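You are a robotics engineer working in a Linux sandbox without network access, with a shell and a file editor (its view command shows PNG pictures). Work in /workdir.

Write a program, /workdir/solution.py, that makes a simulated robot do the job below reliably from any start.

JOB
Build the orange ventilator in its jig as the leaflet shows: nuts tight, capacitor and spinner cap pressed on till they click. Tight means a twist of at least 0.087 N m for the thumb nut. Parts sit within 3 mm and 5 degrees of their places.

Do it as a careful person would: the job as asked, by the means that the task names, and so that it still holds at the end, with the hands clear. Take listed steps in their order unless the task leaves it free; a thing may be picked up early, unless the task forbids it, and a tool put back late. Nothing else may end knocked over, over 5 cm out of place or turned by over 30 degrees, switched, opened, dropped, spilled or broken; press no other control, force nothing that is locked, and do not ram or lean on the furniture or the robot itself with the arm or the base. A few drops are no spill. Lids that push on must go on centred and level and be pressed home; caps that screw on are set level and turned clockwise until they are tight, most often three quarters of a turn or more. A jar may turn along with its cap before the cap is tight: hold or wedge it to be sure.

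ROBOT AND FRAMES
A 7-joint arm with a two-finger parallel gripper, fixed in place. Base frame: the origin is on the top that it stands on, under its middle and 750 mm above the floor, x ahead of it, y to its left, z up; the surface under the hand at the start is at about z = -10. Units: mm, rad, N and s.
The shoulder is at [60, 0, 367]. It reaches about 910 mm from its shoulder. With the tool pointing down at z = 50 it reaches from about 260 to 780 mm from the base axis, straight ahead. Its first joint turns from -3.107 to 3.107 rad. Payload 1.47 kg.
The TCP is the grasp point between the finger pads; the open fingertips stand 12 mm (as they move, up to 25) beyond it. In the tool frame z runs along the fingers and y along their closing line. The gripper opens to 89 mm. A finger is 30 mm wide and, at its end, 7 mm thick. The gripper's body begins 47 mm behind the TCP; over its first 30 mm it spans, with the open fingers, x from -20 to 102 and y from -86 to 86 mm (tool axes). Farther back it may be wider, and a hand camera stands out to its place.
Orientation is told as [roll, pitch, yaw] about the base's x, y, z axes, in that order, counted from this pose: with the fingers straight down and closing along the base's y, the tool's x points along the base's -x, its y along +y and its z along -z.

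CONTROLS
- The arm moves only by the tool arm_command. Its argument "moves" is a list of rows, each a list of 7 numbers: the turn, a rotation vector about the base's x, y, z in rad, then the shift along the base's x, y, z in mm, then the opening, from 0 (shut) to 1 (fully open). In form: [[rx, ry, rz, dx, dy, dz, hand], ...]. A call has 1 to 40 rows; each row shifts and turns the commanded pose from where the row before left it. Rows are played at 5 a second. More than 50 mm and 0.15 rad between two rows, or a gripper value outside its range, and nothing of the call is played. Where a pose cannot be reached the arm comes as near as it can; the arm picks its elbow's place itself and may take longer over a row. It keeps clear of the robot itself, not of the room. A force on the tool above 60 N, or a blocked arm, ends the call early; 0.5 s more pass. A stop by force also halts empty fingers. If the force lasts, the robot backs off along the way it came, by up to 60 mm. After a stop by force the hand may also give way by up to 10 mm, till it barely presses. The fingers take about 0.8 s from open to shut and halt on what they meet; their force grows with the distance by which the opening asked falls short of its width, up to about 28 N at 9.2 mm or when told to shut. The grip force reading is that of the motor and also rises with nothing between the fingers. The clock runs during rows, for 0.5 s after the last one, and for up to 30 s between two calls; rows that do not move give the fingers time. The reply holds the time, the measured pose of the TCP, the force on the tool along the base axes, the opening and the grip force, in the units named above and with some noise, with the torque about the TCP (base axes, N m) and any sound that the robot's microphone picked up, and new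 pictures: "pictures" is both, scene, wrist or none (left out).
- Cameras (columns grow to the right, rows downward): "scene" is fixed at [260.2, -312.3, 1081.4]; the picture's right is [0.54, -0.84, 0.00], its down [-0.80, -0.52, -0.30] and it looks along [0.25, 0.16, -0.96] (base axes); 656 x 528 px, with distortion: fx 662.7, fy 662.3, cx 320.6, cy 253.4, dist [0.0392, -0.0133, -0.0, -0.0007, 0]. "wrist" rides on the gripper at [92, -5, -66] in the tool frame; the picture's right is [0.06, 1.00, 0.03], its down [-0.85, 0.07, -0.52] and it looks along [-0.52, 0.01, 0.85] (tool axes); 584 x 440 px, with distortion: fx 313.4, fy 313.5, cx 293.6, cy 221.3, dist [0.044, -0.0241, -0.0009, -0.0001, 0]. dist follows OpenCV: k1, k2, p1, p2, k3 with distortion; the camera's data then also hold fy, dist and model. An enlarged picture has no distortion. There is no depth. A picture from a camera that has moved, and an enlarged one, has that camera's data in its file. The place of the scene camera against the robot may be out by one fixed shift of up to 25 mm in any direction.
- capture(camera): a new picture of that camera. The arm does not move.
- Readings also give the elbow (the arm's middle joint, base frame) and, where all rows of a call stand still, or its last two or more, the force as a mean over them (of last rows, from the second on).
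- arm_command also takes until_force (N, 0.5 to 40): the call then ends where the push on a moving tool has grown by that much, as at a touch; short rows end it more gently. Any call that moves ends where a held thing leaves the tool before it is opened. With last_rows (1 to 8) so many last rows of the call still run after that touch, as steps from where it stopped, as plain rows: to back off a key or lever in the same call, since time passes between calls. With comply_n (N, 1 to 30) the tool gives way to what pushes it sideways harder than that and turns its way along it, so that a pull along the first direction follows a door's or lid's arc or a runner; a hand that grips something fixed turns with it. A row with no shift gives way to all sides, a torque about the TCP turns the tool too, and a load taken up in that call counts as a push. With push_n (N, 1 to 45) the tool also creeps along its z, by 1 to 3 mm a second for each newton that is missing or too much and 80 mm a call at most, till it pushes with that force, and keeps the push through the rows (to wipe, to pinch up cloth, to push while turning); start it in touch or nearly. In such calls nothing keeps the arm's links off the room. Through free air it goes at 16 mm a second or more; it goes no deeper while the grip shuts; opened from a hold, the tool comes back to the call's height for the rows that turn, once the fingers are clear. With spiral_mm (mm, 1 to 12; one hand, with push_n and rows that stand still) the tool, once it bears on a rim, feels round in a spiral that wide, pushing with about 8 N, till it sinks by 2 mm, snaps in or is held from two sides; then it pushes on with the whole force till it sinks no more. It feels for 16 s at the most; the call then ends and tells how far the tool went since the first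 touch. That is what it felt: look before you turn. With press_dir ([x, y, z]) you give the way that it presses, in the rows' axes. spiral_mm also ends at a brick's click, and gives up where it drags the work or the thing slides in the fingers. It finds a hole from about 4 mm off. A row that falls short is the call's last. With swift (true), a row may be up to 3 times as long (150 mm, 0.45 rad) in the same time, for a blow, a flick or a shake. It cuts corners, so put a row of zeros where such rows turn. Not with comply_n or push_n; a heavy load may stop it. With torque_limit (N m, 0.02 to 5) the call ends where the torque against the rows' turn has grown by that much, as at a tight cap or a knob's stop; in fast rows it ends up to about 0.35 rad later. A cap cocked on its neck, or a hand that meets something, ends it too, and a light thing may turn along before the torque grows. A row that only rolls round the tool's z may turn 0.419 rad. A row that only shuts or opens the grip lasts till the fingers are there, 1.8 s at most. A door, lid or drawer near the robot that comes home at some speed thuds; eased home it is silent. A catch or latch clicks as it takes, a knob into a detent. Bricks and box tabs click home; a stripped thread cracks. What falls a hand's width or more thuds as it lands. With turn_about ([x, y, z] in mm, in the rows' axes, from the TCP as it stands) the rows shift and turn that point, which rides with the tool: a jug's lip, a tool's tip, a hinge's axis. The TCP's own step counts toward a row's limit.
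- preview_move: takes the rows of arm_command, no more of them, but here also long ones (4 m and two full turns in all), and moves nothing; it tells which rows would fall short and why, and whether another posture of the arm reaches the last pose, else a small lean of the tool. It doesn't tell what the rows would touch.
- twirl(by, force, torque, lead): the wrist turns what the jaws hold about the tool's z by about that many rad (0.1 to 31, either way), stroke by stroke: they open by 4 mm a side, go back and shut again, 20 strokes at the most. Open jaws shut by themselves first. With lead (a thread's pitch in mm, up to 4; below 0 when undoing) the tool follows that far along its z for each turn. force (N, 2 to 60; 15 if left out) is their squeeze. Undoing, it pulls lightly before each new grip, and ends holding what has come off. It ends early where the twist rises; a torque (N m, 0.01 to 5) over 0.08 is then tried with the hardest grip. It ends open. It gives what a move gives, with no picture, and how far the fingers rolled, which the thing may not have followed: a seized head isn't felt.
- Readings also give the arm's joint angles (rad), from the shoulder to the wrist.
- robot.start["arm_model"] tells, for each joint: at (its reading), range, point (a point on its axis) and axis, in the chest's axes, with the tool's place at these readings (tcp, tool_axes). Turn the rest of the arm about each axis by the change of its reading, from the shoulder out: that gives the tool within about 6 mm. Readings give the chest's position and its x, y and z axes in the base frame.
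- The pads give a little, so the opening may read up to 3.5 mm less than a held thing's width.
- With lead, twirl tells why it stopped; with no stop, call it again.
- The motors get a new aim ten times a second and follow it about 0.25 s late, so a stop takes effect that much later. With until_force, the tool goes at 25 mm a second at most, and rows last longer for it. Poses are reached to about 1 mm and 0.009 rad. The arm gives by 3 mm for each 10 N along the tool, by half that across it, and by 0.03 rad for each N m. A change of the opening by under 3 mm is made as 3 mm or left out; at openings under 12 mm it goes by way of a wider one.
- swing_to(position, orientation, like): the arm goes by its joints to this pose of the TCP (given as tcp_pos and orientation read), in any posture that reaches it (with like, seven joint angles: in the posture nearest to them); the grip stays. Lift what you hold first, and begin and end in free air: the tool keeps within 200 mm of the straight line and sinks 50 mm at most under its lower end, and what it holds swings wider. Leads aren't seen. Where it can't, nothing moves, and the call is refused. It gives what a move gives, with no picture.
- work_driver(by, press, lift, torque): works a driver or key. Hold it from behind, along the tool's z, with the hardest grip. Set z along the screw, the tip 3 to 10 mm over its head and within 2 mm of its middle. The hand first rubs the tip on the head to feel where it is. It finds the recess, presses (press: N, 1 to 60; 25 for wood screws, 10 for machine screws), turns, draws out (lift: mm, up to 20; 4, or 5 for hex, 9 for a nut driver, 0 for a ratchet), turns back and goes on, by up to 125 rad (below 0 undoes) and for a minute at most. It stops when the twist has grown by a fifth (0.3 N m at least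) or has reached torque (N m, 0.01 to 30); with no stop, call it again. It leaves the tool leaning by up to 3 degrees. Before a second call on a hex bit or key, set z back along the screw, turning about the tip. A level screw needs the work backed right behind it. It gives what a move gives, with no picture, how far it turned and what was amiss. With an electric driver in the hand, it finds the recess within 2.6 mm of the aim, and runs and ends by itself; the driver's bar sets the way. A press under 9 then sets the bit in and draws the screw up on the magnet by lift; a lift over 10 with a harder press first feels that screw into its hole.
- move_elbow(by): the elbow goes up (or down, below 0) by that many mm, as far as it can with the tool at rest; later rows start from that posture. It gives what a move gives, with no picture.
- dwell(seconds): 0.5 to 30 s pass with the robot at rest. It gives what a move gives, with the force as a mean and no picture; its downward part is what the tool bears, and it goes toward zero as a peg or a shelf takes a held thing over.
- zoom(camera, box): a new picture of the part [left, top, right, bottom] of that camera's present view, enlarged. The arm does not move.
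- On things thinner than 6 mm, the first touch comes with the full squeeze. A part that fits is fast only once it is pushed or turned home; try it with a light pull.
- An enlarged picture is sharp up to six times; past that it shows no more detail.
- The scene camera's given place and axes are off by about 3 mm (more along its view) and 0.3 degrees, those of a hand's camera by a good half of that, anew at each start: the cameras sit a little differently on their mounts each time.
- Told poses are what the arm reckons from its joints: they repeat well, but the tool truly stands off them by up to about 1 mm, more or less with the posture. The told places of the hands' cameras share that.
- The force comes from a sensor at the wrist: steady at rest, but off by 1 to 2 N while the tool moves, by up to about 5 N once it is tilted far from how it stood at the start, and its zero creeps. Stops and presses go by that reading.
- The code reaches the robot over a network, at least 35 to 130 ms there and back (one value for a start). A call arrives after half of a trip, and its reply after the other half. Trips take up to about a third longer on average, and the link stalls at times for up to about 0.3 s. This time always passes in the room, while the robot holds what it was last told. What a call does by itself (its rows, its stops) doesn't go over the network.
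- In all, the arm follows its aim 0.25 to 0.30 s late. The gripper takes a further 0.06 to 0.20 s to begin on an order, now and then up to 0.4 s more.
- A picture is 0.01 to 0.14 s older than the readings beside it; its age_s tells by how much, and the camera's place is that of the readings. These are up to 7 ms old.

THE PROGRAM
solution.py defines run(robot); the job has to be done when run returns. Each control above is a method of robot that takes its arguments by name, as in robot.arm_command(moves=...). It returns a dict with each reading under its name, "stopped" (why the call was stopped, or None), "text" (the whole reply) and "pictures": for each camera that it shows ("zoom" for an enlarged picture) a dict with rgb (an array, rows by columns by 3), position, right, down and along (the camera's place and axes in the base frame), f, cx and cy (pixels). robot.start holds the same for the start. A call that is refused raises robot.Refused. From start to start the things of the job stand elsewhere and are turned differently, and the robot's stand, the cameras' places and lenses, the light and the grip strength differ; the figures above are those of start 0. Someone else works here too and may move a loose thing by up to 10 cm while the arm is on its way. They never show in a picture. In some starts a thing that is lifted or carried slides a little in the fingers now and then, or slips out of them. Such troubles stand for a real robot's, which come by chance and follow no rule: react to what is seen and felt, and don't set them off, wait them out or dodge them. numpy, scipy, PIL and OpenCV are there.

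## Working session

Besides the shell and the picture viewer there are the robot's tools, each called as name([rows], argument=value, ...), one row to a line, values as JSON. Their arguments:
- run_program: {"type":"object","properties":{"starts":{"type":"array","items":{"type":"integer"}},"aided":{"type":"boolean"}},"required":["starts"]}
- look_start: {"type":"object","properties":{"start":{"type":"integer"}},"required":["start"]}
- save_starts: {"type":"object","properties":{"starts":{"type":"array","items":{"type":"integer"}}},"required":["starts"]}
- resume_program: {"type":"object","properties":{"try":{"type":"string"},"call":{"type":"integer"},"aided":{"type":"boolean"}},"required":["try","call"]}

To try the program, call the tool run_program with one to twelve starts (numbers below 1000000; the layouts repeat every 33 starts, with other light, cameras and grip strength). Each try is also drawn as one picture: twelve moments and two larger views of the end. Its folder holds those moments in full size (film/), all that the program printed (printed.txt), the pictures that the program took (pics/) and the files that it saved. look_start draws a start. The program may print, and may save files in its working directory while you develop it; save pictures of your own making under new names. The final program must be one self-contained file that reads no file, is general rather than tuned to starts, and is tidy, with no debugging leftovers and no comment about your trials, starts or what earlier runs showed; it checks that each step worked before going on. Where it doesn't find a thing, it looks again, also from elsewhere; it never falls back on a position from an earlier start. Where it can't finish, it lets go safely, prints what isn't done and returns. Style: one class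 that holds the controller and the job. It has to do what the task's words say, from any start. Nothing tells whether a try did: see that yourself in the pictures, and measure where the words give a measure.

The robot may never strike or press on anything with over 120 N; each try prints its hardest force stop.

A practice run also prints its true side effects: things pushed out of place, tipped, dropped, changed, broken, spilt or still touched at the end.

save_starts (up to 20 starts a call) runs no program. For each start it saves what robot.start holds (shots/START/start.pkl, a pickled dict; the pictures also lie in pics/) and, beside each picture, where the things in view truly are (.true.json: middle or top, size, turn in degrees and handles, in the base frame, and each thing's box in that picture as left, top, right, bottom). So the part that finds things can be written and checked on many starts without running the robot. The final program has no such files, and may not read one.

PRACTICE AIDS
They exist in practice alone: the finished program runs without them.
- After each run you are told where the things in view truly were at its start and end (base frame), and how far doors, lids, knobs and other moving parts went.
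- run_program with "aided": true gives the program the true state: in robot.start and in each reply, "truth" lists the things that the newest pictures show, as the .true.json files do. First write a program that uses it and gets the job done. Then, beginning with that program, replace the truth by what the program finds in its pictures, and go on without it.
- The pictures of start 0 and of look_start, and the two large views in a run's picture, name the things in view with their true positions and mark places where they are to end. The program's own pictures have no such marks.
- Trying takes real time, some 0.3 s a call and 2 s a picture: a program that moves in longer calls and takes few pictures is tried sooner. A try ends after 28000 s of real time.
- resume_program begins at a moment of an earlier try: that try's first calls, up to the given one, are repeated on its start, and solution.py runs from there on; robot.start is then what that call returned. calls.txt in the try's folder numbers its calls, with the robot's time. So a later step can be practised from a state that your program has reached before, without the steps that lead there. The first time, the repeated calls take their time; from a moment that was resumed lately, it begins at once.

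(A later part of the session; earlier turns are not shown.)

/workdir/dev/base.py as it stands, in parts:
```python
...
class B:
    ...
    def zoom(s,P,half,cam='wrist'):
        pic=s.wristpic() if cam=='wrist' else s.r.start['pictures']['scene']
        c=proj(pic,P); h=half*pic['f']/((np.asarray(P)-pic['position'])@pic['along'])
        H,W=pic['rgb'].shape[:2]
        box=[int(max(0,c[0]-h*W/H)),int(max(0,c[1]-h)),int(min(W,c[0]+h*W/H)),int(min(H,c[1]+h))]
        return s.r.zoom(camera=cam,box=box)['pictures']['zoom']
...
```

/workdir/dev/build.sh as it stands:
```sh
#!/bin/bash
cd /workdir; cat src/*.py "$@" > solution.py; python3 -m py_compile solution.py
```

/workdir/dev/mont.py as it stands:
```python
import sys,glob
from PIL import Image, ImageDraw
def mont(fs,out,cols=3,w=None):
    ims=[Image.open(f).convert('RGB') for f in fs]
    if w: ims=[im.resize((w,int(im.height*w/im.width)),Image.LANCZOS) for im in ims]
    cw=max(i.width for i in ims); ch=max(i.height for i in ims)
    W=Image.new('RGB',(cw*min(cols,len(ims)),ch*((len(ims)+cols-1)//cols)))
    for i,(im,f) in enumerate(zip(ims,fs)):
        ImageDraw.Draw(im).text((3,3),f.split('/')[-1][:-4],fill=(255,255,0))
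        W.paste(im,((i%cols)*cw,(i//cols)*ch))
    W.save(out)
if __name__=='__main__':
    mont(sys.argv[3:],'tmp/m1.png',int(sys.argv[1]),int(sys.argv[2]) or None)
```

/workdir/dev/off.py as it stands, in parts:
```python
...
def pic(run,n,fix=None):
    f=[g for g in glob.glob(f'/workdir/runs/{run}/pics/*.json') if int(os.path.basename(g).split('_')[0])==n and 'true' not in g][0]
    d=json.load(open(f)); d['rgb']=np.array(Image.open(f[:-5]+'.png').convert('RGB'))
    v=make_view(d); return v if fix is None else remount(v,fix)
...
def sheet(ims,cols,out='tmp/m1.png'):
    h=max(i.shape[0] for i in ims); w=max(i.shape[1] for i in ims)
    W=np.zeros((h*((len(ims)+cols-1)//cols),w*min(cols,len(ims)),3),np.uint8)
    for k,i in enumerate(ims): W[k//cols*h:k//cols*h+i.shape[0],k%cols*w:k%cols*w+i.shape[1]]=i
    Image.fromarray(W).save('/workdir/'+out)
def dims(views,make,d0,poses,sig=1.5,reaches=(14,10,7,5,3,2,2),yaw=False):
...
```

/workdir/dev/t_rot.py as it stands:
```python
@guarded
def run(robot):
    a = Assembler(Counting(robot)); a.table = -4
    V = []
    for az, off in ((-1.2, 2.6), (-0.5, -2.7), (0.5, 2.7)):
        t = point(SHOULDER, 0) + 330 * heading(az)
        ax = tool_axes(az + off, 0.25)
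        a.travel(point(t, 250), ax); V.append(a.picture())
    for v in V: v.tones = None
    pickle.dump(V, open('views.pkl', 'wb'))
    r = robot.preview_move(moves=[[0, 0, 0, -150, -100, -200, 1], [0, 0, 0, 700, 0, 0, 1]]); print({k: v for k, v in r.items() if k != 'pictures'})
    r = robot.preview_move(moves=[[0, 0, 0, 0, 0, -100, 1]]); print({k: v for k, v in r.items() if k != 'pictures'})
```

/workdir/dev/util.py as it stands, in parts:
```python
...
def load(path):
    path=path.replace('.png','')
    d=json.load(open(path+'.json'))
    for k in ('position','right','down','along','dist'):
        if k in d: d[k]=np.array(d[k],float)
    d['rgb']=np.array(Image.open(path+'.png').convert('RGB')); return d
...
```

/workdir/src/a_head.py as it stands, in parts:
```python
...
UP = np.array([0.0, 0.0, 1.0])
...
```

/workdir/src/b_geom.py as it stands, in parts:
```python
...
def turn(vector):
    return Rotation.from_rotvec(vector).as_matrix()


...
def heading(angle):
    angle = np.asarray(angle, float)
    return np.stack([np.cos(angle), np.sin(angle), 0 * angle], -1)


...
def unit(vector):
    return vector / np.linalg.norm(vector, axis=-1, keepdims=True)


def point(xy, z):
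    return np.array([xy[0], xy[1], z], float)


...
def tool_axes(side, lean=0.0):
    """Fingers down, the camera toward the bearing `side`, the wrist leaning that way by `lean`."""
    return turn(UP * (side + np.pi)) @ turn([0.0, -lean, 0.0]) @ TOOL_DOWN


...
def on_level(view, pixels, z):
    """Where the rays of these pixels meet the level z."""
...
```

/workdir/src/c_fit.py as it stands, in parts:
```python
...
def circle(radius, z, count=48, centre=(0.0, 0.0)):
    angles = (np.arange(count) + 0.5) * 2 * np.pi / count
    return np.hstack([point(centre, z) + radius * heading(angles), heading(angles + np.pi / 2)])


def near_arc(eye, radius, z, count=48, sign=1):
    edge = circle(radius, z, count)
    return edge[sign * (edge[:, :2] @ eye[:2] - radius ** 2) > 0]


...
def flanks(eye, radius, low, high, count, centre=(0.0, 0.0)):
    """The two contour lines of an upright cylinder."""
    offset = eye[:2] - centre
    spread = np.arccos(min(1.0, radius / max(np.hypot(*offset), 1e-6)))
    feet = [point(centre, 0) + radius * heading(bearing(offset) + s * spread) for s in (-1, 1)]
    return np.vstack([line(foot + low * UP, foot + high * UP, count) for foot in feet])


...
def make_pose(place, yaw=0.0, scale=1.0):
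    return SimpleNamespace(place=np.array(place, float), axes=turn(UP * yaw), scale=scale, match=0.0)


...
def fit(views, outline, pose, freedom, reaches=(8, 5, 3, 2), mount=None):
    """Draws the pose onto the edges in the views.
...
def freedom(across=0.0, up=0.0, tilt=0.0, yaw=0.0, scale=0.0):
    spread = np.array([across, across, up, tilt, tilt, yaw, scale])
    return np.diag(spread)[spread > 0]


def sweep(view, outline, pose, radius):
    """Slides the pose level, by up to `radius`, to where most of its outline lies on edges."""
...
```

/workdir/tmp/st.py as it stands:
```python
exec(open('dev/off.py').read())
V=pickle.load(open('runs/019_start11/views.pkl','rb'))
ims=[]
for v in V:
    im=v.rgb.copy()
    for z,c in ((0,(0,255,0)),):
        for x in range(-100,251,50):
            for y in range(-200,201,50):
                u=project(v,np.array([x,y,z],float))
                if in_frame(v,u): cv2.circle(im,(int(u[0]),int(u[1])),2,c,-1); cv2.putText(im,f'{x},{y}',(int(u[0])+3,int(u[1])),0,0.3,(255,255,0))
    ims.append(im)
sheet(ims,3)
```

View /workdir/tmp/m1.png

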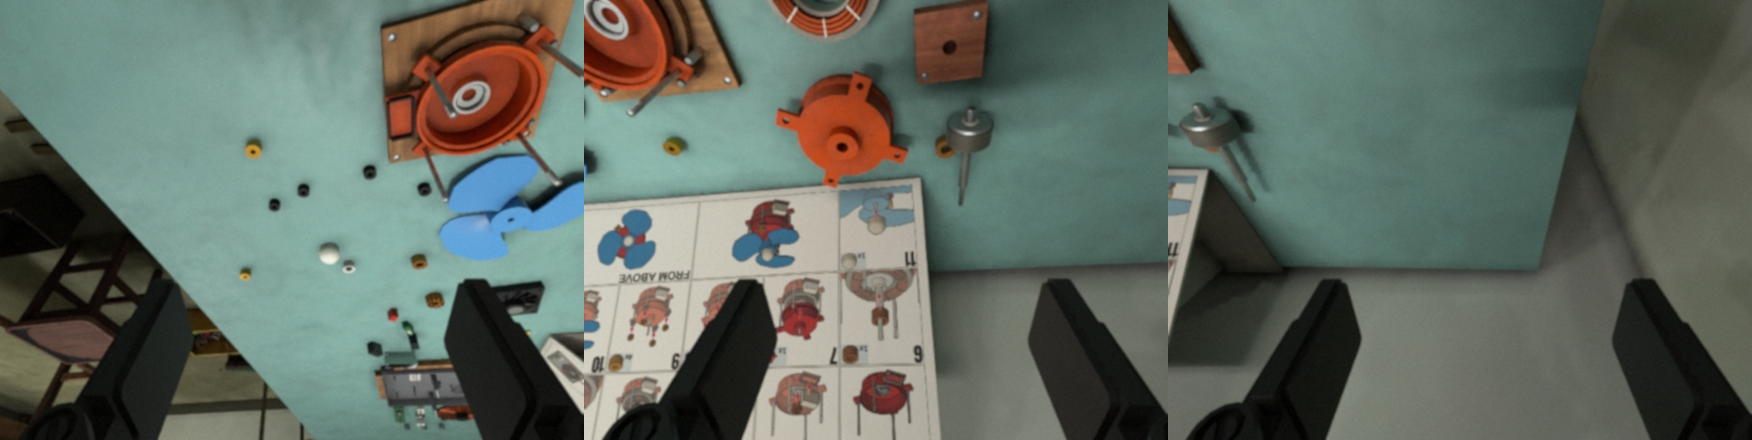

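```bash
cd /workdir && sed -i 's/((-1.2, 2.6), (-0.5, -2.7), (0.5, 2.7))/((-1.3, 0.0), (-0.5, 0.0), (0.5, 0.0))/; s/tool_axes(az + off, 0.25)/tool_axes(az + off, 0.2)/; /preview_move/d' dev/t_rot.py && dev/build.sh dev/harness.py dev/t_rot.py
```

```text
(no output)
```

run_program(starts=[11])

```text
start 11: the program ran to its end; ended at 18 s after 14 calls; force stops 0; side effects: none; picture: runs/020_start11/film.png
truly, at the start (base frame, mm): bronze bush middle [275.0, -627.0, 3.0], turned -104.0 degrees; bronze bush middle [450.0, -116.0, 3.0], turned 32.0 degrees; wound stator middle [291.0, -207.0, 14.0], turned -139.0 degrees; motor rotor middle [462.0, -97.0, 17.0], turned -91.0 degrees; nylon spacer middle [176.0, -622.0, 2.0], turned 31.0 degrees; front shell middle [415.0, -213.0, 19.0], turned -70.0 degrees; black grommet middle [141.0, -462.0, 1.0], turned -153.0 degrees; black grommet middle [218.0, -451.0, 1.0], turned 179.0 degrees; black grommet middle [278.0, -488.0, 1.0], turned 65.0 degrees; black grommet middle [101.0, -479.0, 1.0], turned -149.0 degrees; fan impeller middle [376.0, -537.0, 7.0], turned 102.0 degrees; thumb nut middle [426.0, -399.0, 2.0], turned 50.0 degrees; thumb nut middle [18.0, -612.0, 2.0], turned -112.0 degrees; thumb nut middle [103.0, -168.0, 2.0], turned 102.0 degrees; thumb nut middle [102.0, -393.0, 2.0], turned -171.0 degrees; run capacitor middle [223.0, -71.0, 5.0], turned 89.0 degrees
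truly, at the end (base frame, mm): bronze bush middle [275.0, -627.0, 3.0], turned -104.0 degrees; bronze bush middle [450.0, -116.0, 3.0], turned 32.0 degrees; wound stator middle [291.0, -207.0, 14.0], turned -139.0 degrees; motor rotor middle [462.0, -97.0, 17.0], turned -91.0 degrees; nylon spacer middle [176.0, -622.0, 2.0], turned 31.0 degrees; front shell middle [415.0, -213.0, 19.0], turned -70.0 degrees; black grommet middle [141.0, -462.0, 1.0], turned -153.0 degrees; black grommet middle [218.0, -451.0, 1.0], turned 179.0 degrees; black grommet middle [278.0, -488.0, 1.0], turned 65.0 degrees; black grommet middle [101.0, -479.0, 1.0], turned -149.0 degrees; fan impeller middle [376.0, -537.0, 7.0], turned 102.0 degrees; thumb nut middle [426.0, -399.0, 2.0], turned 50.0 degrees; thumb nut middle [18.0, -612.0, 2.0], turned -112.0 degrees; thumb nut middle [103.0, -168.0, 2.0], turned 102.0 degrees; thumb nut middle [102.0, -393.0, 2.0], turned -171.0 degrees; run capacitor middle [223.0, -71.0, 5.0], turned 89.0 degrees
```

```bash
cd /workdir && sed -i 's/019_start11/020_start11/' tmp/st.py && python3 tmp/st.py
```

```text
(no output)
```

View /workdir/tmp/m1.png

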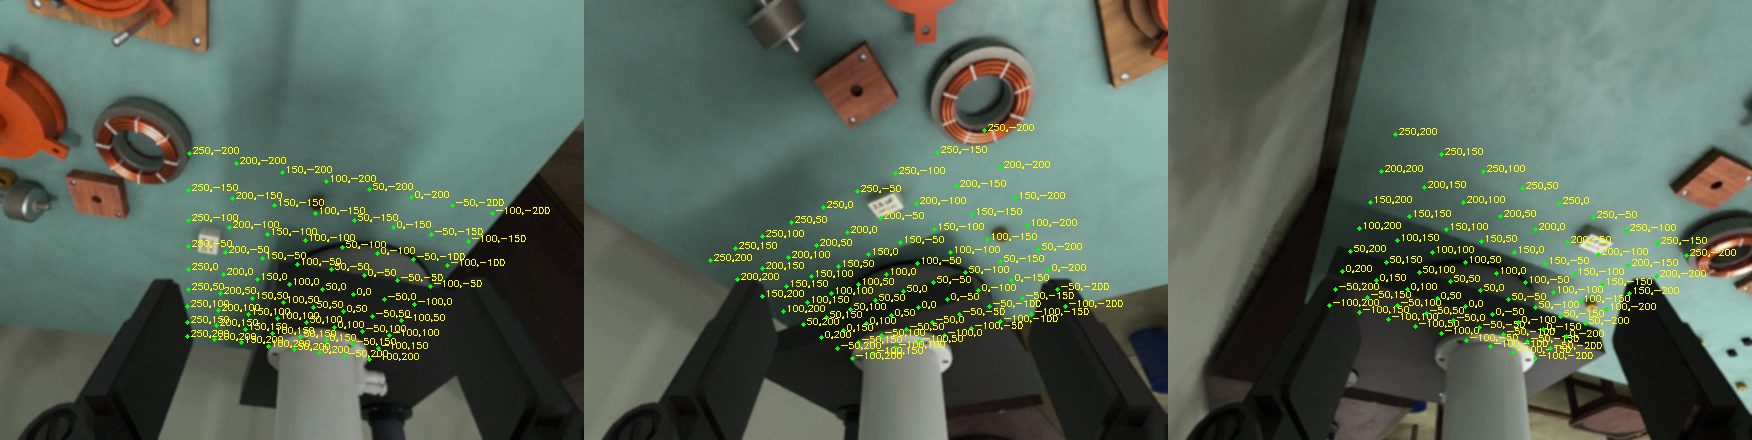

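```bash
cd /workdir && cat > tmp/st.py <<'E'
exec(open('dev/off.py').read())
V=pickle.load(open('runs/020_start11/views.pkl','rb'))
ims=[]
for v in V:
    im=(255*(v.rgb/255.)**0.5).astype(np.uint8)[200:440,100:484]
    ims.append(cv2.resize(im,None,fx=1.5,fy=1.5))
sheet(ims,3)
E
python3 tmp/st.py
```

```text
(no output)
```

View /workdir/tmp/m1.png

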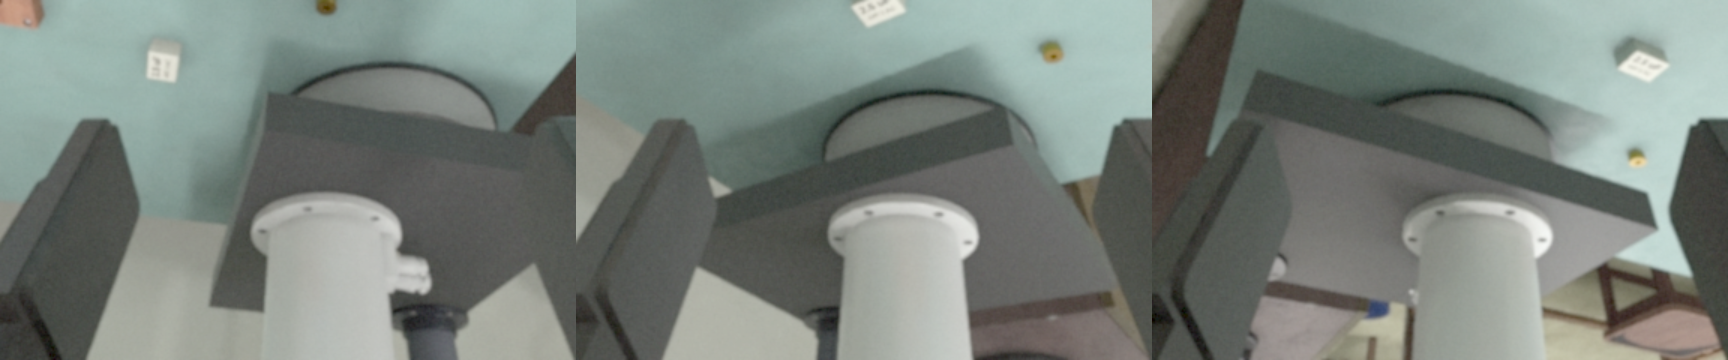

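```bash
cd /workdir && cat > tmp/st2.py <<'E'
exec(open('dev/off.py').read())
V=pickle.load(open('runs/020_start11/views.pkl','rb'))
def px(k,x,y): return np.array([(x-576*k)/1.5+100,y/1.5+200])
def tri(obs):
    A=np.zeros((3,3)); b=np.zeros(3)
    for k,x,y in obs:
        d=unit(on_level(V[k],px(k,x,y),0)-V[k].eye); M=np.eye(3)-np.outer(d,d); A+=M; b+=M@V[k].eye
    return np.linalg.solve(A,b)
print('corner -y low',tri([(0,269,93),(1,1006,108),(2,1647,194)]))
print('corner -y top',tri([(0,265,130),(1,1014,145),(2,1656,227)]))
print('corner +y top',tri([(0,211,304),(2,1243,112)]))
for k,pts in ((0,[(292,95),(390,63),(495,120)]),(1,[(825,155),(920,90),(1035,145)]),(2,[(1380,103),(1460,90),(1550,135)])):
    print([on_level(V[k],px(k,*p),-4)[:2] for p in pts])
E
python3 tmp/st2.py
```

```text
corner -y low [ 135.74 -129.99   68.25]
corner -y top [ 135.87 -129.     98.9 ]
corner +y top [134.71 212.32  97.54]
[array([102.92, -46.29]), array([  28.71, -111.17]), array([-96.13, -59.38])]
[array([59.44, 94.41]), array([105.47, -46.42]), array([ -29.84, -108.36])]
[array([ 52.95, 100.53]), array([106.54,  40.23]), array([ 85.47, -73.85])]
```

```bash
cd /workdir && cat > tmp/v.py <<'E'
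exec(open('dev/off.py').read())
D=pickle.load(open('runs/008_start3/data.pkl','rb'))
ims=[]
for n in ('thumb nut','bronze bush','nylon spacer','black grommet','cap','run capacitor'):
    for v in D[n][:2]: ims.append(cv2.resize((255*(v.rgb/255.)**0.75).astype(np.uint8),(250,v.rgb.shape[0]*250//v.rgb.shape[1]),interpolation=cv2.INTER_AREA))
print(v.rgb.shape)
sheet(ims,6)
E
python3 tmp/v.py
```

```text
Traceback (most recent call last):
  File "/workdir/tmp/v.py", line 5, in <module>
    for v in D[n][:2]: ims.append(cv2.resize((255*(v.rgb/255.)**0.75).astype(np.uint8),(250,v.rgb.shape[0]*250//v.rgb.shape[1]),interpolation=cv2.INTER_AREA))
             ~^^^
KeyError: 'black grommet'
```

View /workdir/tmp/m1.png

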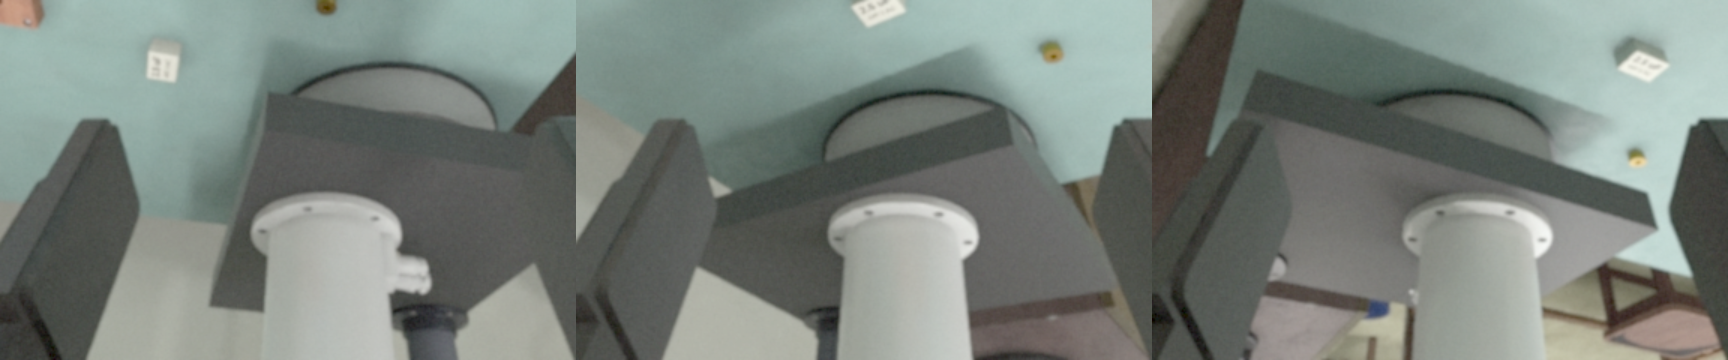

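```bash
cd /workdir && python3 dev/mont.py 4 380 tmp/p_nut?.png tmp/p_bush0.png
```

```text
(no output)
```

View /workdir/tmp/m1.png

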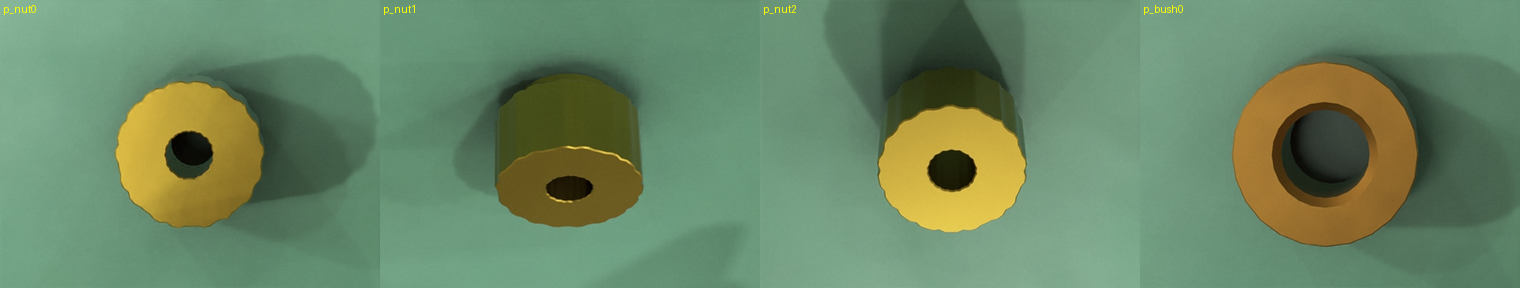

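```bash
cd /workdir && cat > tmp/r.py <<'E'
exec(open('dev/off.py').read())
fs=sorted(glob.glob('runs/018_start11/pics/*zoom.json')); print(fs)
V=[pic('018_start11',int(os.path.basename(f)[:3])) for f in fs]
def rim(eye,r,z,n,f): return circle(r,z,n) if f*(eye[2]-z)>0 else near_arc(eye,r,z,n)
def make(r0,z0,z1,r1,z2,z3,z4):
    def ol(eye):
        return np.vstack([flanks(eye,r0,1,z0-1,6),near_arc(eye,r0-.5,0,16),near_arc(eye,18.1,z0,48),near_arc(eye,r1,z1,48),flanks(eye,r1,z1+1,z2-1,10),near_arc(eye,r1,z2,48),near_arc(eye,18.1,z3,48),flanks(eye,4.78,40,87,20),near_arc(eye,4.78,88.4,20),flanks(eye,2.85,92,116,12),near_arc(eye,2,z4,12)])
    return ol
p=make_pose([462-59.5,-97,17]); p.axes=turn([0,np.pi/2,0]); p.scale=1.0
P=[]
for v in V:
    ol=make(4.75,10,13,21,31,34.4,118.7)
    q=sweep(v,ol,p,8); q=fit([v],ol,q,freedom(across=2,yaw=.05),(9,6,4,3,2)); P.append(q); print(q.place,q.match)
sheet(dims(V,make,[4.75,10,13,21,31,34.4,118.7],P,reaches=(7,5,3,2,2),yaw=True),4)
E
python3 tmp/r.py
cat > tmp/imp.py <<'E'
exec(open('dev/off.py').read())
R=np.array([21,28,35.5,43.6,53,60,67,80.]); HI=np.radians([-3,3,10,15,18,21.5,21,10]); LO=np.radians([-66,-68,-70,-72,-71,-69,-65,-50])
P=[]
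for r in np.arange(21.5,60,1.):
    h,l=np.interp(r,R,HI),np.interp(r,R,LO)
    for s in np.linspace(0,1,60):
        for k in range(3): P.append(point(r*heading(l+s*(h-l)+k*2*np.pi/3),2.8+s*15.7))
P=np.array(P)
def lowest(beta,lean,s,margin):
    # the wrist leans toward -beta; the low corner lies s from the axis that way
    ax=tool_axes(beta,-lean); x,y,z=ax.T
    for h in np.arange(1.5,21,.5):
        C=-s*heading(beta)+h*UP
        L=(P-C)@ax
        inx=(L[:,0]>-margin)&(L[:,0]<30+margin); ay=np.abs(L[:,1])
        hit=inx&(((L[:,2]<0.5)&(ay<20.85+4+7))|((L[:,2]<-8)&(ay<20.85+4+13)))
        if not hit.any(): return h
    return 21
for lean in (0,.2,.4,.6,.8):
  for s in (3,4.5,6):
    r=[lowest(b,lean,s,1.0) for b in np.radians(np.arange(-60,60,5))]
    print(lean,s,' '.join(f'{x:4.1f}' for x in r))
print('      ',' '.join(f'{x:4d}' for x in range(-60,60,5)))
E
python3 tmp/imp.py
```

```text
['runs/018_start11/pics/006_zoom.json', 'runs/018_start11/pics/012_zoom.json', 'runs/018_start11/pics/017_zoom.json', 'runs/018_start11/pics/022_zoom.json']
[403.21 -95.64  17.  ] 0.5283018867924528
[402.14 -97.32  17.  ] 0.5480769230769231
[405.23 -97.37  17.  ] 0.5188679245283019
[403.2 -95.3  17. ] 0.7
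dims [  4.6   10.57  12.86  20.51  31.63  34.67 118.38] shifts [-0.3  0.2 -0.1 -0.4  0.2 -0.2 -0.5  0.6 -0.4 -0.2 -0.   0. ] inliers 0.85
0 3 19.0 19.0 19.0 19.0 19.0 19.5 19.0 19.5 19.5 19.0 19.0 19.0 19.0 19.0 19.0 19.0 19.0 19.0 19.5 19.0 19.0 19.0 19.0 19.0
0 4.5 19.0 19.0 19.0 19.0 19.0 19.5 19.0 19.5 19.5 19.0 19.0 19.0 19.0 19.0 19.0 19.0 19.0 19.0 19.5 19.0 19.0 19.0 19.0 19.0
0 6 19.0 19.0 19.0 19.0 19.0 19.5 19.0 19.5 19.5 19.0 19.0 19.0 19.0 19.0 19.0 19.0 19.0 19.0 19.5 19.0 19.0 19.0 19.0 19.0
0.2 3 16.5 17.0 17.5 17.5 18.0 18.5 19.0 19.0 19.5 15.0 14.5 14.5 15.0 16.0 17.5 19.0 19.5 19.5 19.5 19.0 18.0 17.5 17.0 16.5
0.2 4.5 16.5 16.5 17.0 17.5 18.0 18.0 18.5 19.0 19.5 19.5 14.0 15.0 16.0 17.5 18.5 19.5 19.5 19.5 19.0 18.5 18.0 17.5 17.0 16.5
0.2 6 16.0 16.5 16.5 17.0 17.5 18.0 18.0 18.5 19.0 19.5 18.0 16.0 17.0 18.5 19.5 19.5 19.5 19.5 18.5 18.0 17.5 17.0 16.5 16.0
0.4 3 14.0 14.5 15.5 16.0 17.0 17.5 18.5 19.0 19.5 17.0 12.5 14.0 15.0 16.5 17.5 19.0 19.5 19.5 19.5 18.5 17.0 16.0 15.0 14.0
0.4 4.5 13.0 14.0 14.5 15.5 16.0 17.0 18.0 18.5 19.5 19.5 15.0 15.0 16.0 17.5 18.5 19.5 19.5 19.5 19.0 17.5 16.5 15.5 14.5 13.0
0.4 6 12.5 13.5 14.0 15.0 15.5 16.5 17.0 18.0 18.5 19.5 18.5 16.0 17.0 18.5 19.5 19.5 19.5 19.5 18.0 17.0 16.0 14.5 13.5 12.5
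0.6 3 11.0 12.0 13.0 14.5 15.5 17.0 18.0 19.0 19.5 18.0 14.5 14.0 15.0 16.5 17.5 19.0 19.5 19.5 19.5 18.0 16.0 14.0 12.5 10.5
0.6 4.5 10.0 11.0 12.5 13.5 14.5 16.0 17.0 18.0 19.5 19.5 16.5 15.0 16.0 17.5 18.5 19.5 19.5 19.5 18.5 17.0 15.0 13.0 11.5  9.5
0.6 6  9.5 10.5 11.5 13.0 14.0 15.0 16.0 17.5 18.5 19.5 19.0 16.0 17.5 18.5 19.5 19.5 19.5 19.5 17.5 15.5 14.0 12.0 10.5  8.5
0.8 3 11.0 12.0 13.0 14.5 15.5 17.0 18.0 19.5 19.5 18.5 16.0 14.0 15.0 16.5 17.5 19.0 19.5 19.5 19.5 17.0 14.5 11.5  9.0 10.0
0.8 4.5 10.0 11.5 12.5 13.5 14.5 16.0 17.0 18.5 19.5 20.0 17.5 15.0 16.0 17.5 18.5 19.5 20.0 20.0 18.5 15.5 12.5 10.0  8.0  9.0
0.8 6  9.5 10.5 12.0 13.0 14.0 15.0 16.5 17.5 18.5 20.0 19.0 16.5 17.0 18.5 19.5 20.0 19.5 19.5 17.0 14.0 11.0  8.5  7.5  8.5
        -60  -55  -50  -45  -40  -35  -30  -25  -20  -15  -10   -5    0    5   10   15   20   25   30   35   40   45   50   55
```

View /workdir/tmp/m1.png

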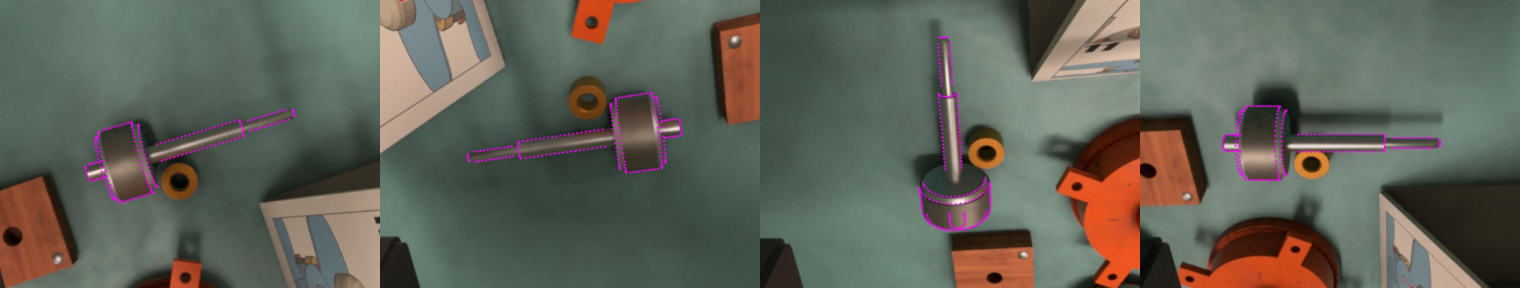

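```bash
cd /workdir && sed -i 's/hit=inx&(/hit=inx\&(ay>20.3)\&(/' tmp/imp.py && python3 tmp/imp.py
```

```text
0 3 19.0 19.0 19.0 19.0 19.0 19.5 19.0 19.5 19.5 11.5 12.5 13.5 15.0 16.5 17.5 18.5 19.0 19.0 19.5 19.0 19.0 19.0 19.0 19.0
0 4.5 19.0 19.0 19.0 19.0 19.0 19.5 19.0 19.5 19.5 19.0 13.5 14.5 16.0 17.0 18.5 19.0 19.0 19.0 19.5 19.0 19.0 19.0 19.0 19.0
0 6 19.0 19.0 19.0 19.0 19.0 19.5 19.0 19.5 19.5 19.0 14.5 16.0 17.0 18.0 19.0 19.0 19.0 19.0 19.5 19.0 19.0 19.0 19.0 19.0
0.2 3 16.5 17.0 17.5 17.5 18.0 18.5 19.0 19.0 19.5 15.0 12.5 14.0 15.0 16.0 17.5 19.0 19.5 19.5 19.5 19.0 18.0 17.5 17.0 16.5
0.2 4.5 16.0 16.5 17.0 17.5 18.0 18.0 18.5 19.0 19.5 19.5 13.5 15.0 16.0 17.5 18.5 19.5 19.5 19.5 19.0 18.5 18.0 17.5 17.0 16.5
0.2 6 15.5 16.0 16.5 17.0 17.5 18.0 18.0 18.5 19.0 19.5 18.0 16.0 17.0 18.5 19.5 19.5 19.5 19.5 18.5 18.0 17.5 17.0 16.5 16.0
0.4 3 13.0 14.5 15.5 16.0 17.0 17.5 18.5 19.0 19.5 17.0 12.5 14.0 15.0 16.5 17.5 19.0 19.5 19.5 19.5 18.5 17.0 16.0 15.0 14.0
0.4 4.5 12.5 13.5 14.5 15.5 16.0 17.0 18.0 18.5 19.5 19.5 15.0 15.0 16.0 17.5 18.5 19.5 19.5 19.5 19.0 17.5 16.5 15.5 14.5 13.0
0.4 6 12.0 13.0 14.0 15.0 15.5 16.5 17.0 18.0 18.5 19.5 18.5 16.0 17.0 18.5 19.5 19.5 19.5 19.5 18.0 17.0 16.0 14.5 13.5 12.5
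0.6 3 11.0 12.0 13.0 14.5 15.5 17.0 18.0 19.0 19.5 18.0 14.5 14.0 15.0 16.5 17.5 19.0 19.5 19.5 19.5 18.0 16.0 14.0 12.5 10.5
0.6 4.5 10.0 11.0 12.5 13.5 14.5 16.0 17.0 18.0 19.5 19.5 16.5 15.0 16.0 17.5 18.5 19.5 19.5 19.5 18.5 17.0 15.0 13.0 11.5  9.5
0.6 6  9.5 10.5 11.5 13.0 14.0 15.0 16.0 17.5 18.5 19.5 19.0 16.0 17.5 18.5 19.5 19.5 19.5 19.5 17.5 15.5 14.0 12.0 10.5  8.5
0.8 3 11.0 12.0 13.0 14.5 15.5 17.0 18.0 19.5 19.5 18.5 16.0 14.0 15.0 16.5 17.5 19.0 19.5 19.5 19.5 17.0 14.5 11.5  9.0 10.0
0.8 4.5 10.0 11.5 12.5 13.5 14.5 16.0 17.0 18.5 19.5 20.0 17.5 15.0 16.0 17.5 18.5 19.5 20.0 20.0 18.5 15.5 12.5 10.0  8.0  9.0
0.8 6  9.5 10.5 12.0 13.0 14.0 15.0 16.5 17.5 18.5 20.0 19.0 16.5 17.0 18.5 19.5 20.0 19.5 19.5 17.0 14.0 11.0  8.5  7.5  8.5
        -60  -55  -50  -45  -40  -35  -30  -25  -20  -15  -10   -5    0    5   10   15   20   25   30   35   40   45   50   55
```

```bash
cd /workdir && for r in 009 010 011 013 015; do echo "=== $r"; sed -n '/^@guarded/,$p' runs/${r}_start3/solution.py | grep -v "^@guarded\|^def run\|load_state" | cut -c1-200; done; grep -h "fit[0-9]\|==>" runs/010_start3/log.txt runs/011_start3/log.txt runs/013_start3/log.txt | cut -c1-130; grep -h "gap1[0-9]\.[0-9] gf2" runs/013_start3/log.txt | cut -c1-140 | sed -n '1p;12p'
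```

```text
=== 009
    a = Assembler(Counting(robot)); a.find_jig(); j = a.jig; yaw = bearing(j.axes[:, 0])
    touch_table(a, point((400, -100), a.table))
    from_truth(a, robot.start['truth']); a.things.append(mk(a, 'cap', (519, -297)))
    save_state(a, 'jig')
    quarters = yaw + np.arange(4) * np.pi / 2
    a.take(first(a, 'bush'))
    put(a, (0, 0), 26.2, 20.4, quarters, seat_outline, j)
    a.let_go(); save_state(a, 'bush')
    a.take(first(a, 'stator'))
    put(a, (0, 0), 38, 22, quarters, jig_outline, j)
    a.let_go(); save_state(a, 'stator')
    a.look_at(j.place + 40 * UP, 230, yaw + 2); a.close_up(j.place + 40 * UP, 70)
=== 010
    quarters = yaw + np.arange(4) * np.pi / 2
    a.take(first(a, 'stator'))
    put(a, (0, 0), 38, 22, quarters, jig_outline, j)
    a.let_go(); peek(a); save_state(a, 'stator')
    a.take(first(a, 'rotor'))
    put(a, (0, 0), 62, 20, quarters, jig_outline, j)
    a.let_go(rise=70); peek(a); save_state(a, 'rotor')
=== 011
    quarters = yaw + np.arange(4) * np.pi / 2
    rot = shifted(j, np.array([0, 0, 23., 0, 0, 0, 0]))
    a.built.append(column_points(j.place, 5, 143))
    a.take(first(a, 'spacer'))
    put(a, (0, 0), 142.5, 57.4, quarters, shaft_outline, rot, 4, above=12)
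    a.move(a.aim + 2 * UP)
    a.let_go(rise=70); peek(a); save_state(a, 'spacer')
    a.take(first(a, 'bush'))
    put(a, (0, 0), 142.5, 69, quarters, shaft_outline, rot, 4, above=12)
    a.let_go(rise=70); peek(a); save_state(a, 'bush2')
    t = first(a, 'front shell')
    t.pose = make_pose(t.pose.place, np.radians(42 + 45), a.scale)
    a.take(t, sides=np.radians(42) + np.arange(4) * np.pi / 2)
    save_state(a, 'shellheld')
    log('shell yaw in hand', np.degrees(wrap(bearing(a.held_pose().axes[:, 0]) - side_of(a.axes), np.pi / 2)))
    off = wrap(side_of(a.axes) - bearing(a.held_pose().axes[:, 0]), np.pi / 2)
    put(a, (0, 0), 142.5 - 30, 52, quarters + np.pi / 4 + off, jig_outline, j, 8, above=40)
    a.let_go(rise=60); peek(a, 80); save_state(a, 'shell')
=== 013
    a.note(robot.start)
    quarters = yaw + np.arange(4) * np.pi / 2
    off = wrap(side_of(a.axes) - bearing(a.held_pose().axes[:, 0]), np.pi / 2)
    put(a, (0, 0), 142.5 - 30, 45, quarters + np.pi / 4 + off, jig_outline, j, 12, above=40)
    a.let_go(rise=60); peek(a, 80); save_state(a, 'shell')
    s = stud_places()[0]; ol = lambda eye: stud_edges(eye, s[:2], 15, 24)
    sides = np.arange(24) * np.pi / 12
    a.built.append(column_points(j.place, 15, 100))
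    a.take(first(a, 'grommet'))
    put(a, s[:2], 102.4, 75, sides, ol, j, 4, above=12)
    a.let_go(rise=40); save_state(a, 'grommet')
    a.take(first(a, 'nut'))
    put(a, s[:2], 102.4, 90, sides, ol, j, 3, above=12)
    save_state(a, 'nuton')
    a.note(a.robot.twirl(by=6.3, force=15, torque=0.12, lead=1.0))
    FITS[0] += 1; cv2.imwrite(f'fit{FITS[0]:03d}.jpg', a.close_up(placed(j, s + 100 * UP), 25).rgb[..., ::-1])
    a.note(a.robot.twirl(by=6.3, force=15, torque=0.12, lead=1.0))
    FITS[0] += 1; cv2.imwrite(f'fit{FITS[0]:03d}.jpg', a.close_up(placed(j, s + 100 * UP), 25).rgb[..., ::-1])
=== 015
    a.note(robot.start); s = stud_places()[0]
    def pic():
        FITS[0] += 1; cv2.imwrite(f'fit{FITS[0]:03d}.jpg', a.close_up(placed(j, s + 97 * UP), 25).rgb[..., ::-1])
    centre = a.tcp.copy(); g = a.gap
    def roll(by, dz, **o):
        n = int(np.ceil(abs(by) / 0.41)); d = (centre - a.tcp) * [1, 1, 0]
        r = a.play([[0, 0, -by / n, 0, 0, dz / n, a.opening / 89]] * n, **o); log('   q', a.joints, a.reply['ft_torque']); return r
    for i in range(10):
        by = 2.9 - a.joints[6]
        if roll(by, -0.7 * by / 6.283, torque_limit=0.06): break
        a.grip(g + 8); roll(-2.9 - a.joints[6], 0); a.grip(0)
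    a.note(a.robot.twirl(by=6, force=15, torque=0.16, lead=0.7)); pic()
    a.opening = a.gap; a.held = None; a.move(a.tcp + 50 * UP)
    save_state(a, 'tight')
    t = first(a, 'impeller')
    for k, (sd, ln) in enumerate(((1.2, 0), (2.4, 0), (-1.2, 0), (2.0, .5))):
        a.opening = 89; ax = tool_axes(sd, ln); c = t.pose.place + 10 * UP
        a.travel(c - ax @ (a.lens_axes[:, 2] * 200 + a.lens_place), ax)
        FITS[0] += 1; cv2.imwrite(f'fit{FITS[0]:03d}.jpg', a.close_up(c, 40).rgb[..., ::-1])
  fit1 measure match 0.76 at [261.46 201.32  -3.86] moved [0.08 0.31 0.  ] turn [0. 0. 0.] scale 0.989
  fit2 take match 0.48 at [261.17 201.34  -3.86] moved [-0.28  0.02  0.  ] turn [ 0.  0. -0.] scale 0.994
  fit3 sight match 0.46 at [ 525.16 -104.23   59.19] moved [-0.32  0.57 -0.16] turn [0.99 1.14 0.  ] scale 0.994
  fit4 sight match 0.42 at [ 525.36 -104.1    -3.86] moved [-0.36  0.76  0.  ] turn [0. 0. 0.] scale 1.001
  ==> foot at [-0.4  -0.04 28.35] in kit units 28.315740341638037
  fit6 measure match 0.82 at [358.49  -5.64  -3.86] moved [-0.17  0.1   0.  ] turn [0. 0. 0.] scale 0.997
  fit7 take match 0.60 at [358.91  -5.75  -3.86] moved [ 0.42 -0.11  0.  ] turn [0. 0. 0.] scale 0.994
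  fit8 sight match 0.55 at [ 527.   -104.5    82.84] moved [-0.02 -0.24  0.2 ] turn [0.01 0.02 0.  ] scale 0.994
  fit9 sight match 0.59 at [ 525.32 -104.42   -3.86] moved [-0.4   0.43  0.  ] turn [0. 0. 0.] scale 1.001
  ==> foot at [ 0.82  0.46 22.9 ] in kit units 22.875809334150222
  fit1 measure match 0.87 at [ 571.43 -341.31   -3.86] moved [-0.05  0.01  0.  ] turn [ 0.  0. -0.] scale 0.997
  fit2 take match 0.52 at [ 571.48 -341.91   -3.86] moved [ 0.05 -0.6   0.  ] turn [0. 0. 0.] scale 0.986
  fit3 sight match 0.57 at [ 525.44 -104.1   149.69] moved [ 0.02  0.37 -0.65] turn [-0.56 -0.65 -0.  ] scale 0.986
  fit4 sight match 0.61 at [ 525.71 -104.01   19.14] moved [-0.02  0.84  0.  ] turn [0. 0. 0.] scale 1.001
  ==> foot at [ 1.14 -0.29 64.85] in kit units 64.77924312125361
  fit6 measure match 0.83 at [ 594.47 -240.     -3.86] moved [-0.18  0.12  0.  ] turn [0. 0. 0.] scale 0.981
  fit7 take match 0.74 at [ 594.83 -240.39   -3.86] moved [ 0.36 -0.39  0.  ] turn [0. 0. 0.] scale 0.970
  fit8 sight match 0.68 at [ 526.19 -104.1   149.99] moved [-0.39  0.12 -0.35] turn [0.09 0.1  0.  ] scale 0.970
  fit9 sight match 0.58 at [ 525.63 -104.12   19.14] moved [-0.09  0.74  0.  ] turn [0. 0. 0.] scale 1.001
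  ==> foot at [ 1.34  0.14 69.25] in kit units 69.17135495436567
  fit11 measure match 0.87 at [475.01  61.12  -3.86] moved [0.01 0.13 0.  ] turn [ 0.   0.  -0.4] scale 0.994
  fit12 take match 0.61 at [476.3   62.21  -3.86] moved [1.29 1.09 0.  ] turn [ 0.    0.   -0.07] scale 0.990
  fit13 sight match 0.61 at [ 527.93 -103.44  148.44] moved [-0.12  0.05 -0.1 ] turn [ 0.13  0.15 -0.  ] scale 0.990
  fit14 sight match 0.43 at [ 525.59 -104.09   -3.86] moved [-0.13  0.76  0.  ] turn [0. 0. 0.] scale 1.001
  ==> foot at [ 2.33  2.17 76.9 ] in kit units 76.8146248864214
  fit1 sight match 0.64 at [ 525.45 -104.63  148.74] moved [-0.26  0.02 -0.  ] turn [0.16 0.18 0.  ] scale 0.990
  fit2 sight match 0.39 at [ 525.32 -104.26   -3.86] moved [-0.4   0.59  0.  ] turn [0. 0. 0.] scale 1.001
  ==> foot at [ 0.78 -0.05 50.5 ] in kit units 50.44408088882165
  fit4 measure match 0.82 at [ 277.64 -147.59   -3.86] moved [-0.02  0.12  0.  ] turn [0. 0. 0.] scale 0.979
  fit5 take match 0.42 at [ 278.01 -147.89   -3.86] moved [ 0.38 -0.31  0.  ] turn [0. 0. 0.] scale 0.973
  fit6 sight match 0.57 at [ 528.04 -157.95  109.29] moved [-0.96  0.27 -0.96] turn [-0.63 -0.63  0.  ] scale 0.973
  fit7 sight match 0.48 at [ 525.59 -104.88   -3.86] moved [-0.13 -0.03  0.  ] turn [0. 0. 0.] scale 1.001
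  ==> foot at [ 0.38 -0.04 82.65] in kit units 82.55523622442817
  fit8 measure match 0.90 at [ 432.08 -307.09   -3.86] moved [-0.08  0.1   0.  ] turn [0. 0. 0.] scale 0.988
  fit9 take match 0.53 at [ 432.37 -307.21   -3.86] moved [ 0.29 -0.12  0.  ] turn [ 0.  0. -0.] scale 0.988
  fit10 sight match 0.57 at [ 529.67 -158.9   111.43] moved [-0.   -0.2   0.29] turn [-0.18 -0.31 -0.  ] scale 0.988
  fit11 sight match 0.42 at [ 525.62 -104.7    -3.86] moved [-0.1   0.15  0.  ] turn [0. 0. 0.] scale 1.001
  ==> foot at [ 0.03 -0.45 98.29] in kit units 98.18345434312661
#166 t257 arm_c1  p[277.6, -147.9, 23.3] e[0.2,-0.3,-0.2] r[-2,1,5] F[-0.1, 0.3, -0.2] gap14.0 gf27.7 q3=-0.1 
#189 t285 arm_c5  p[529.4, -156.8, 256.0] e[0.1,0.9,-0.1] r[1,-3,0] F[-0.1, 0.4, -0.4] gap16.1 gf27.6 q3=-0.0 
```

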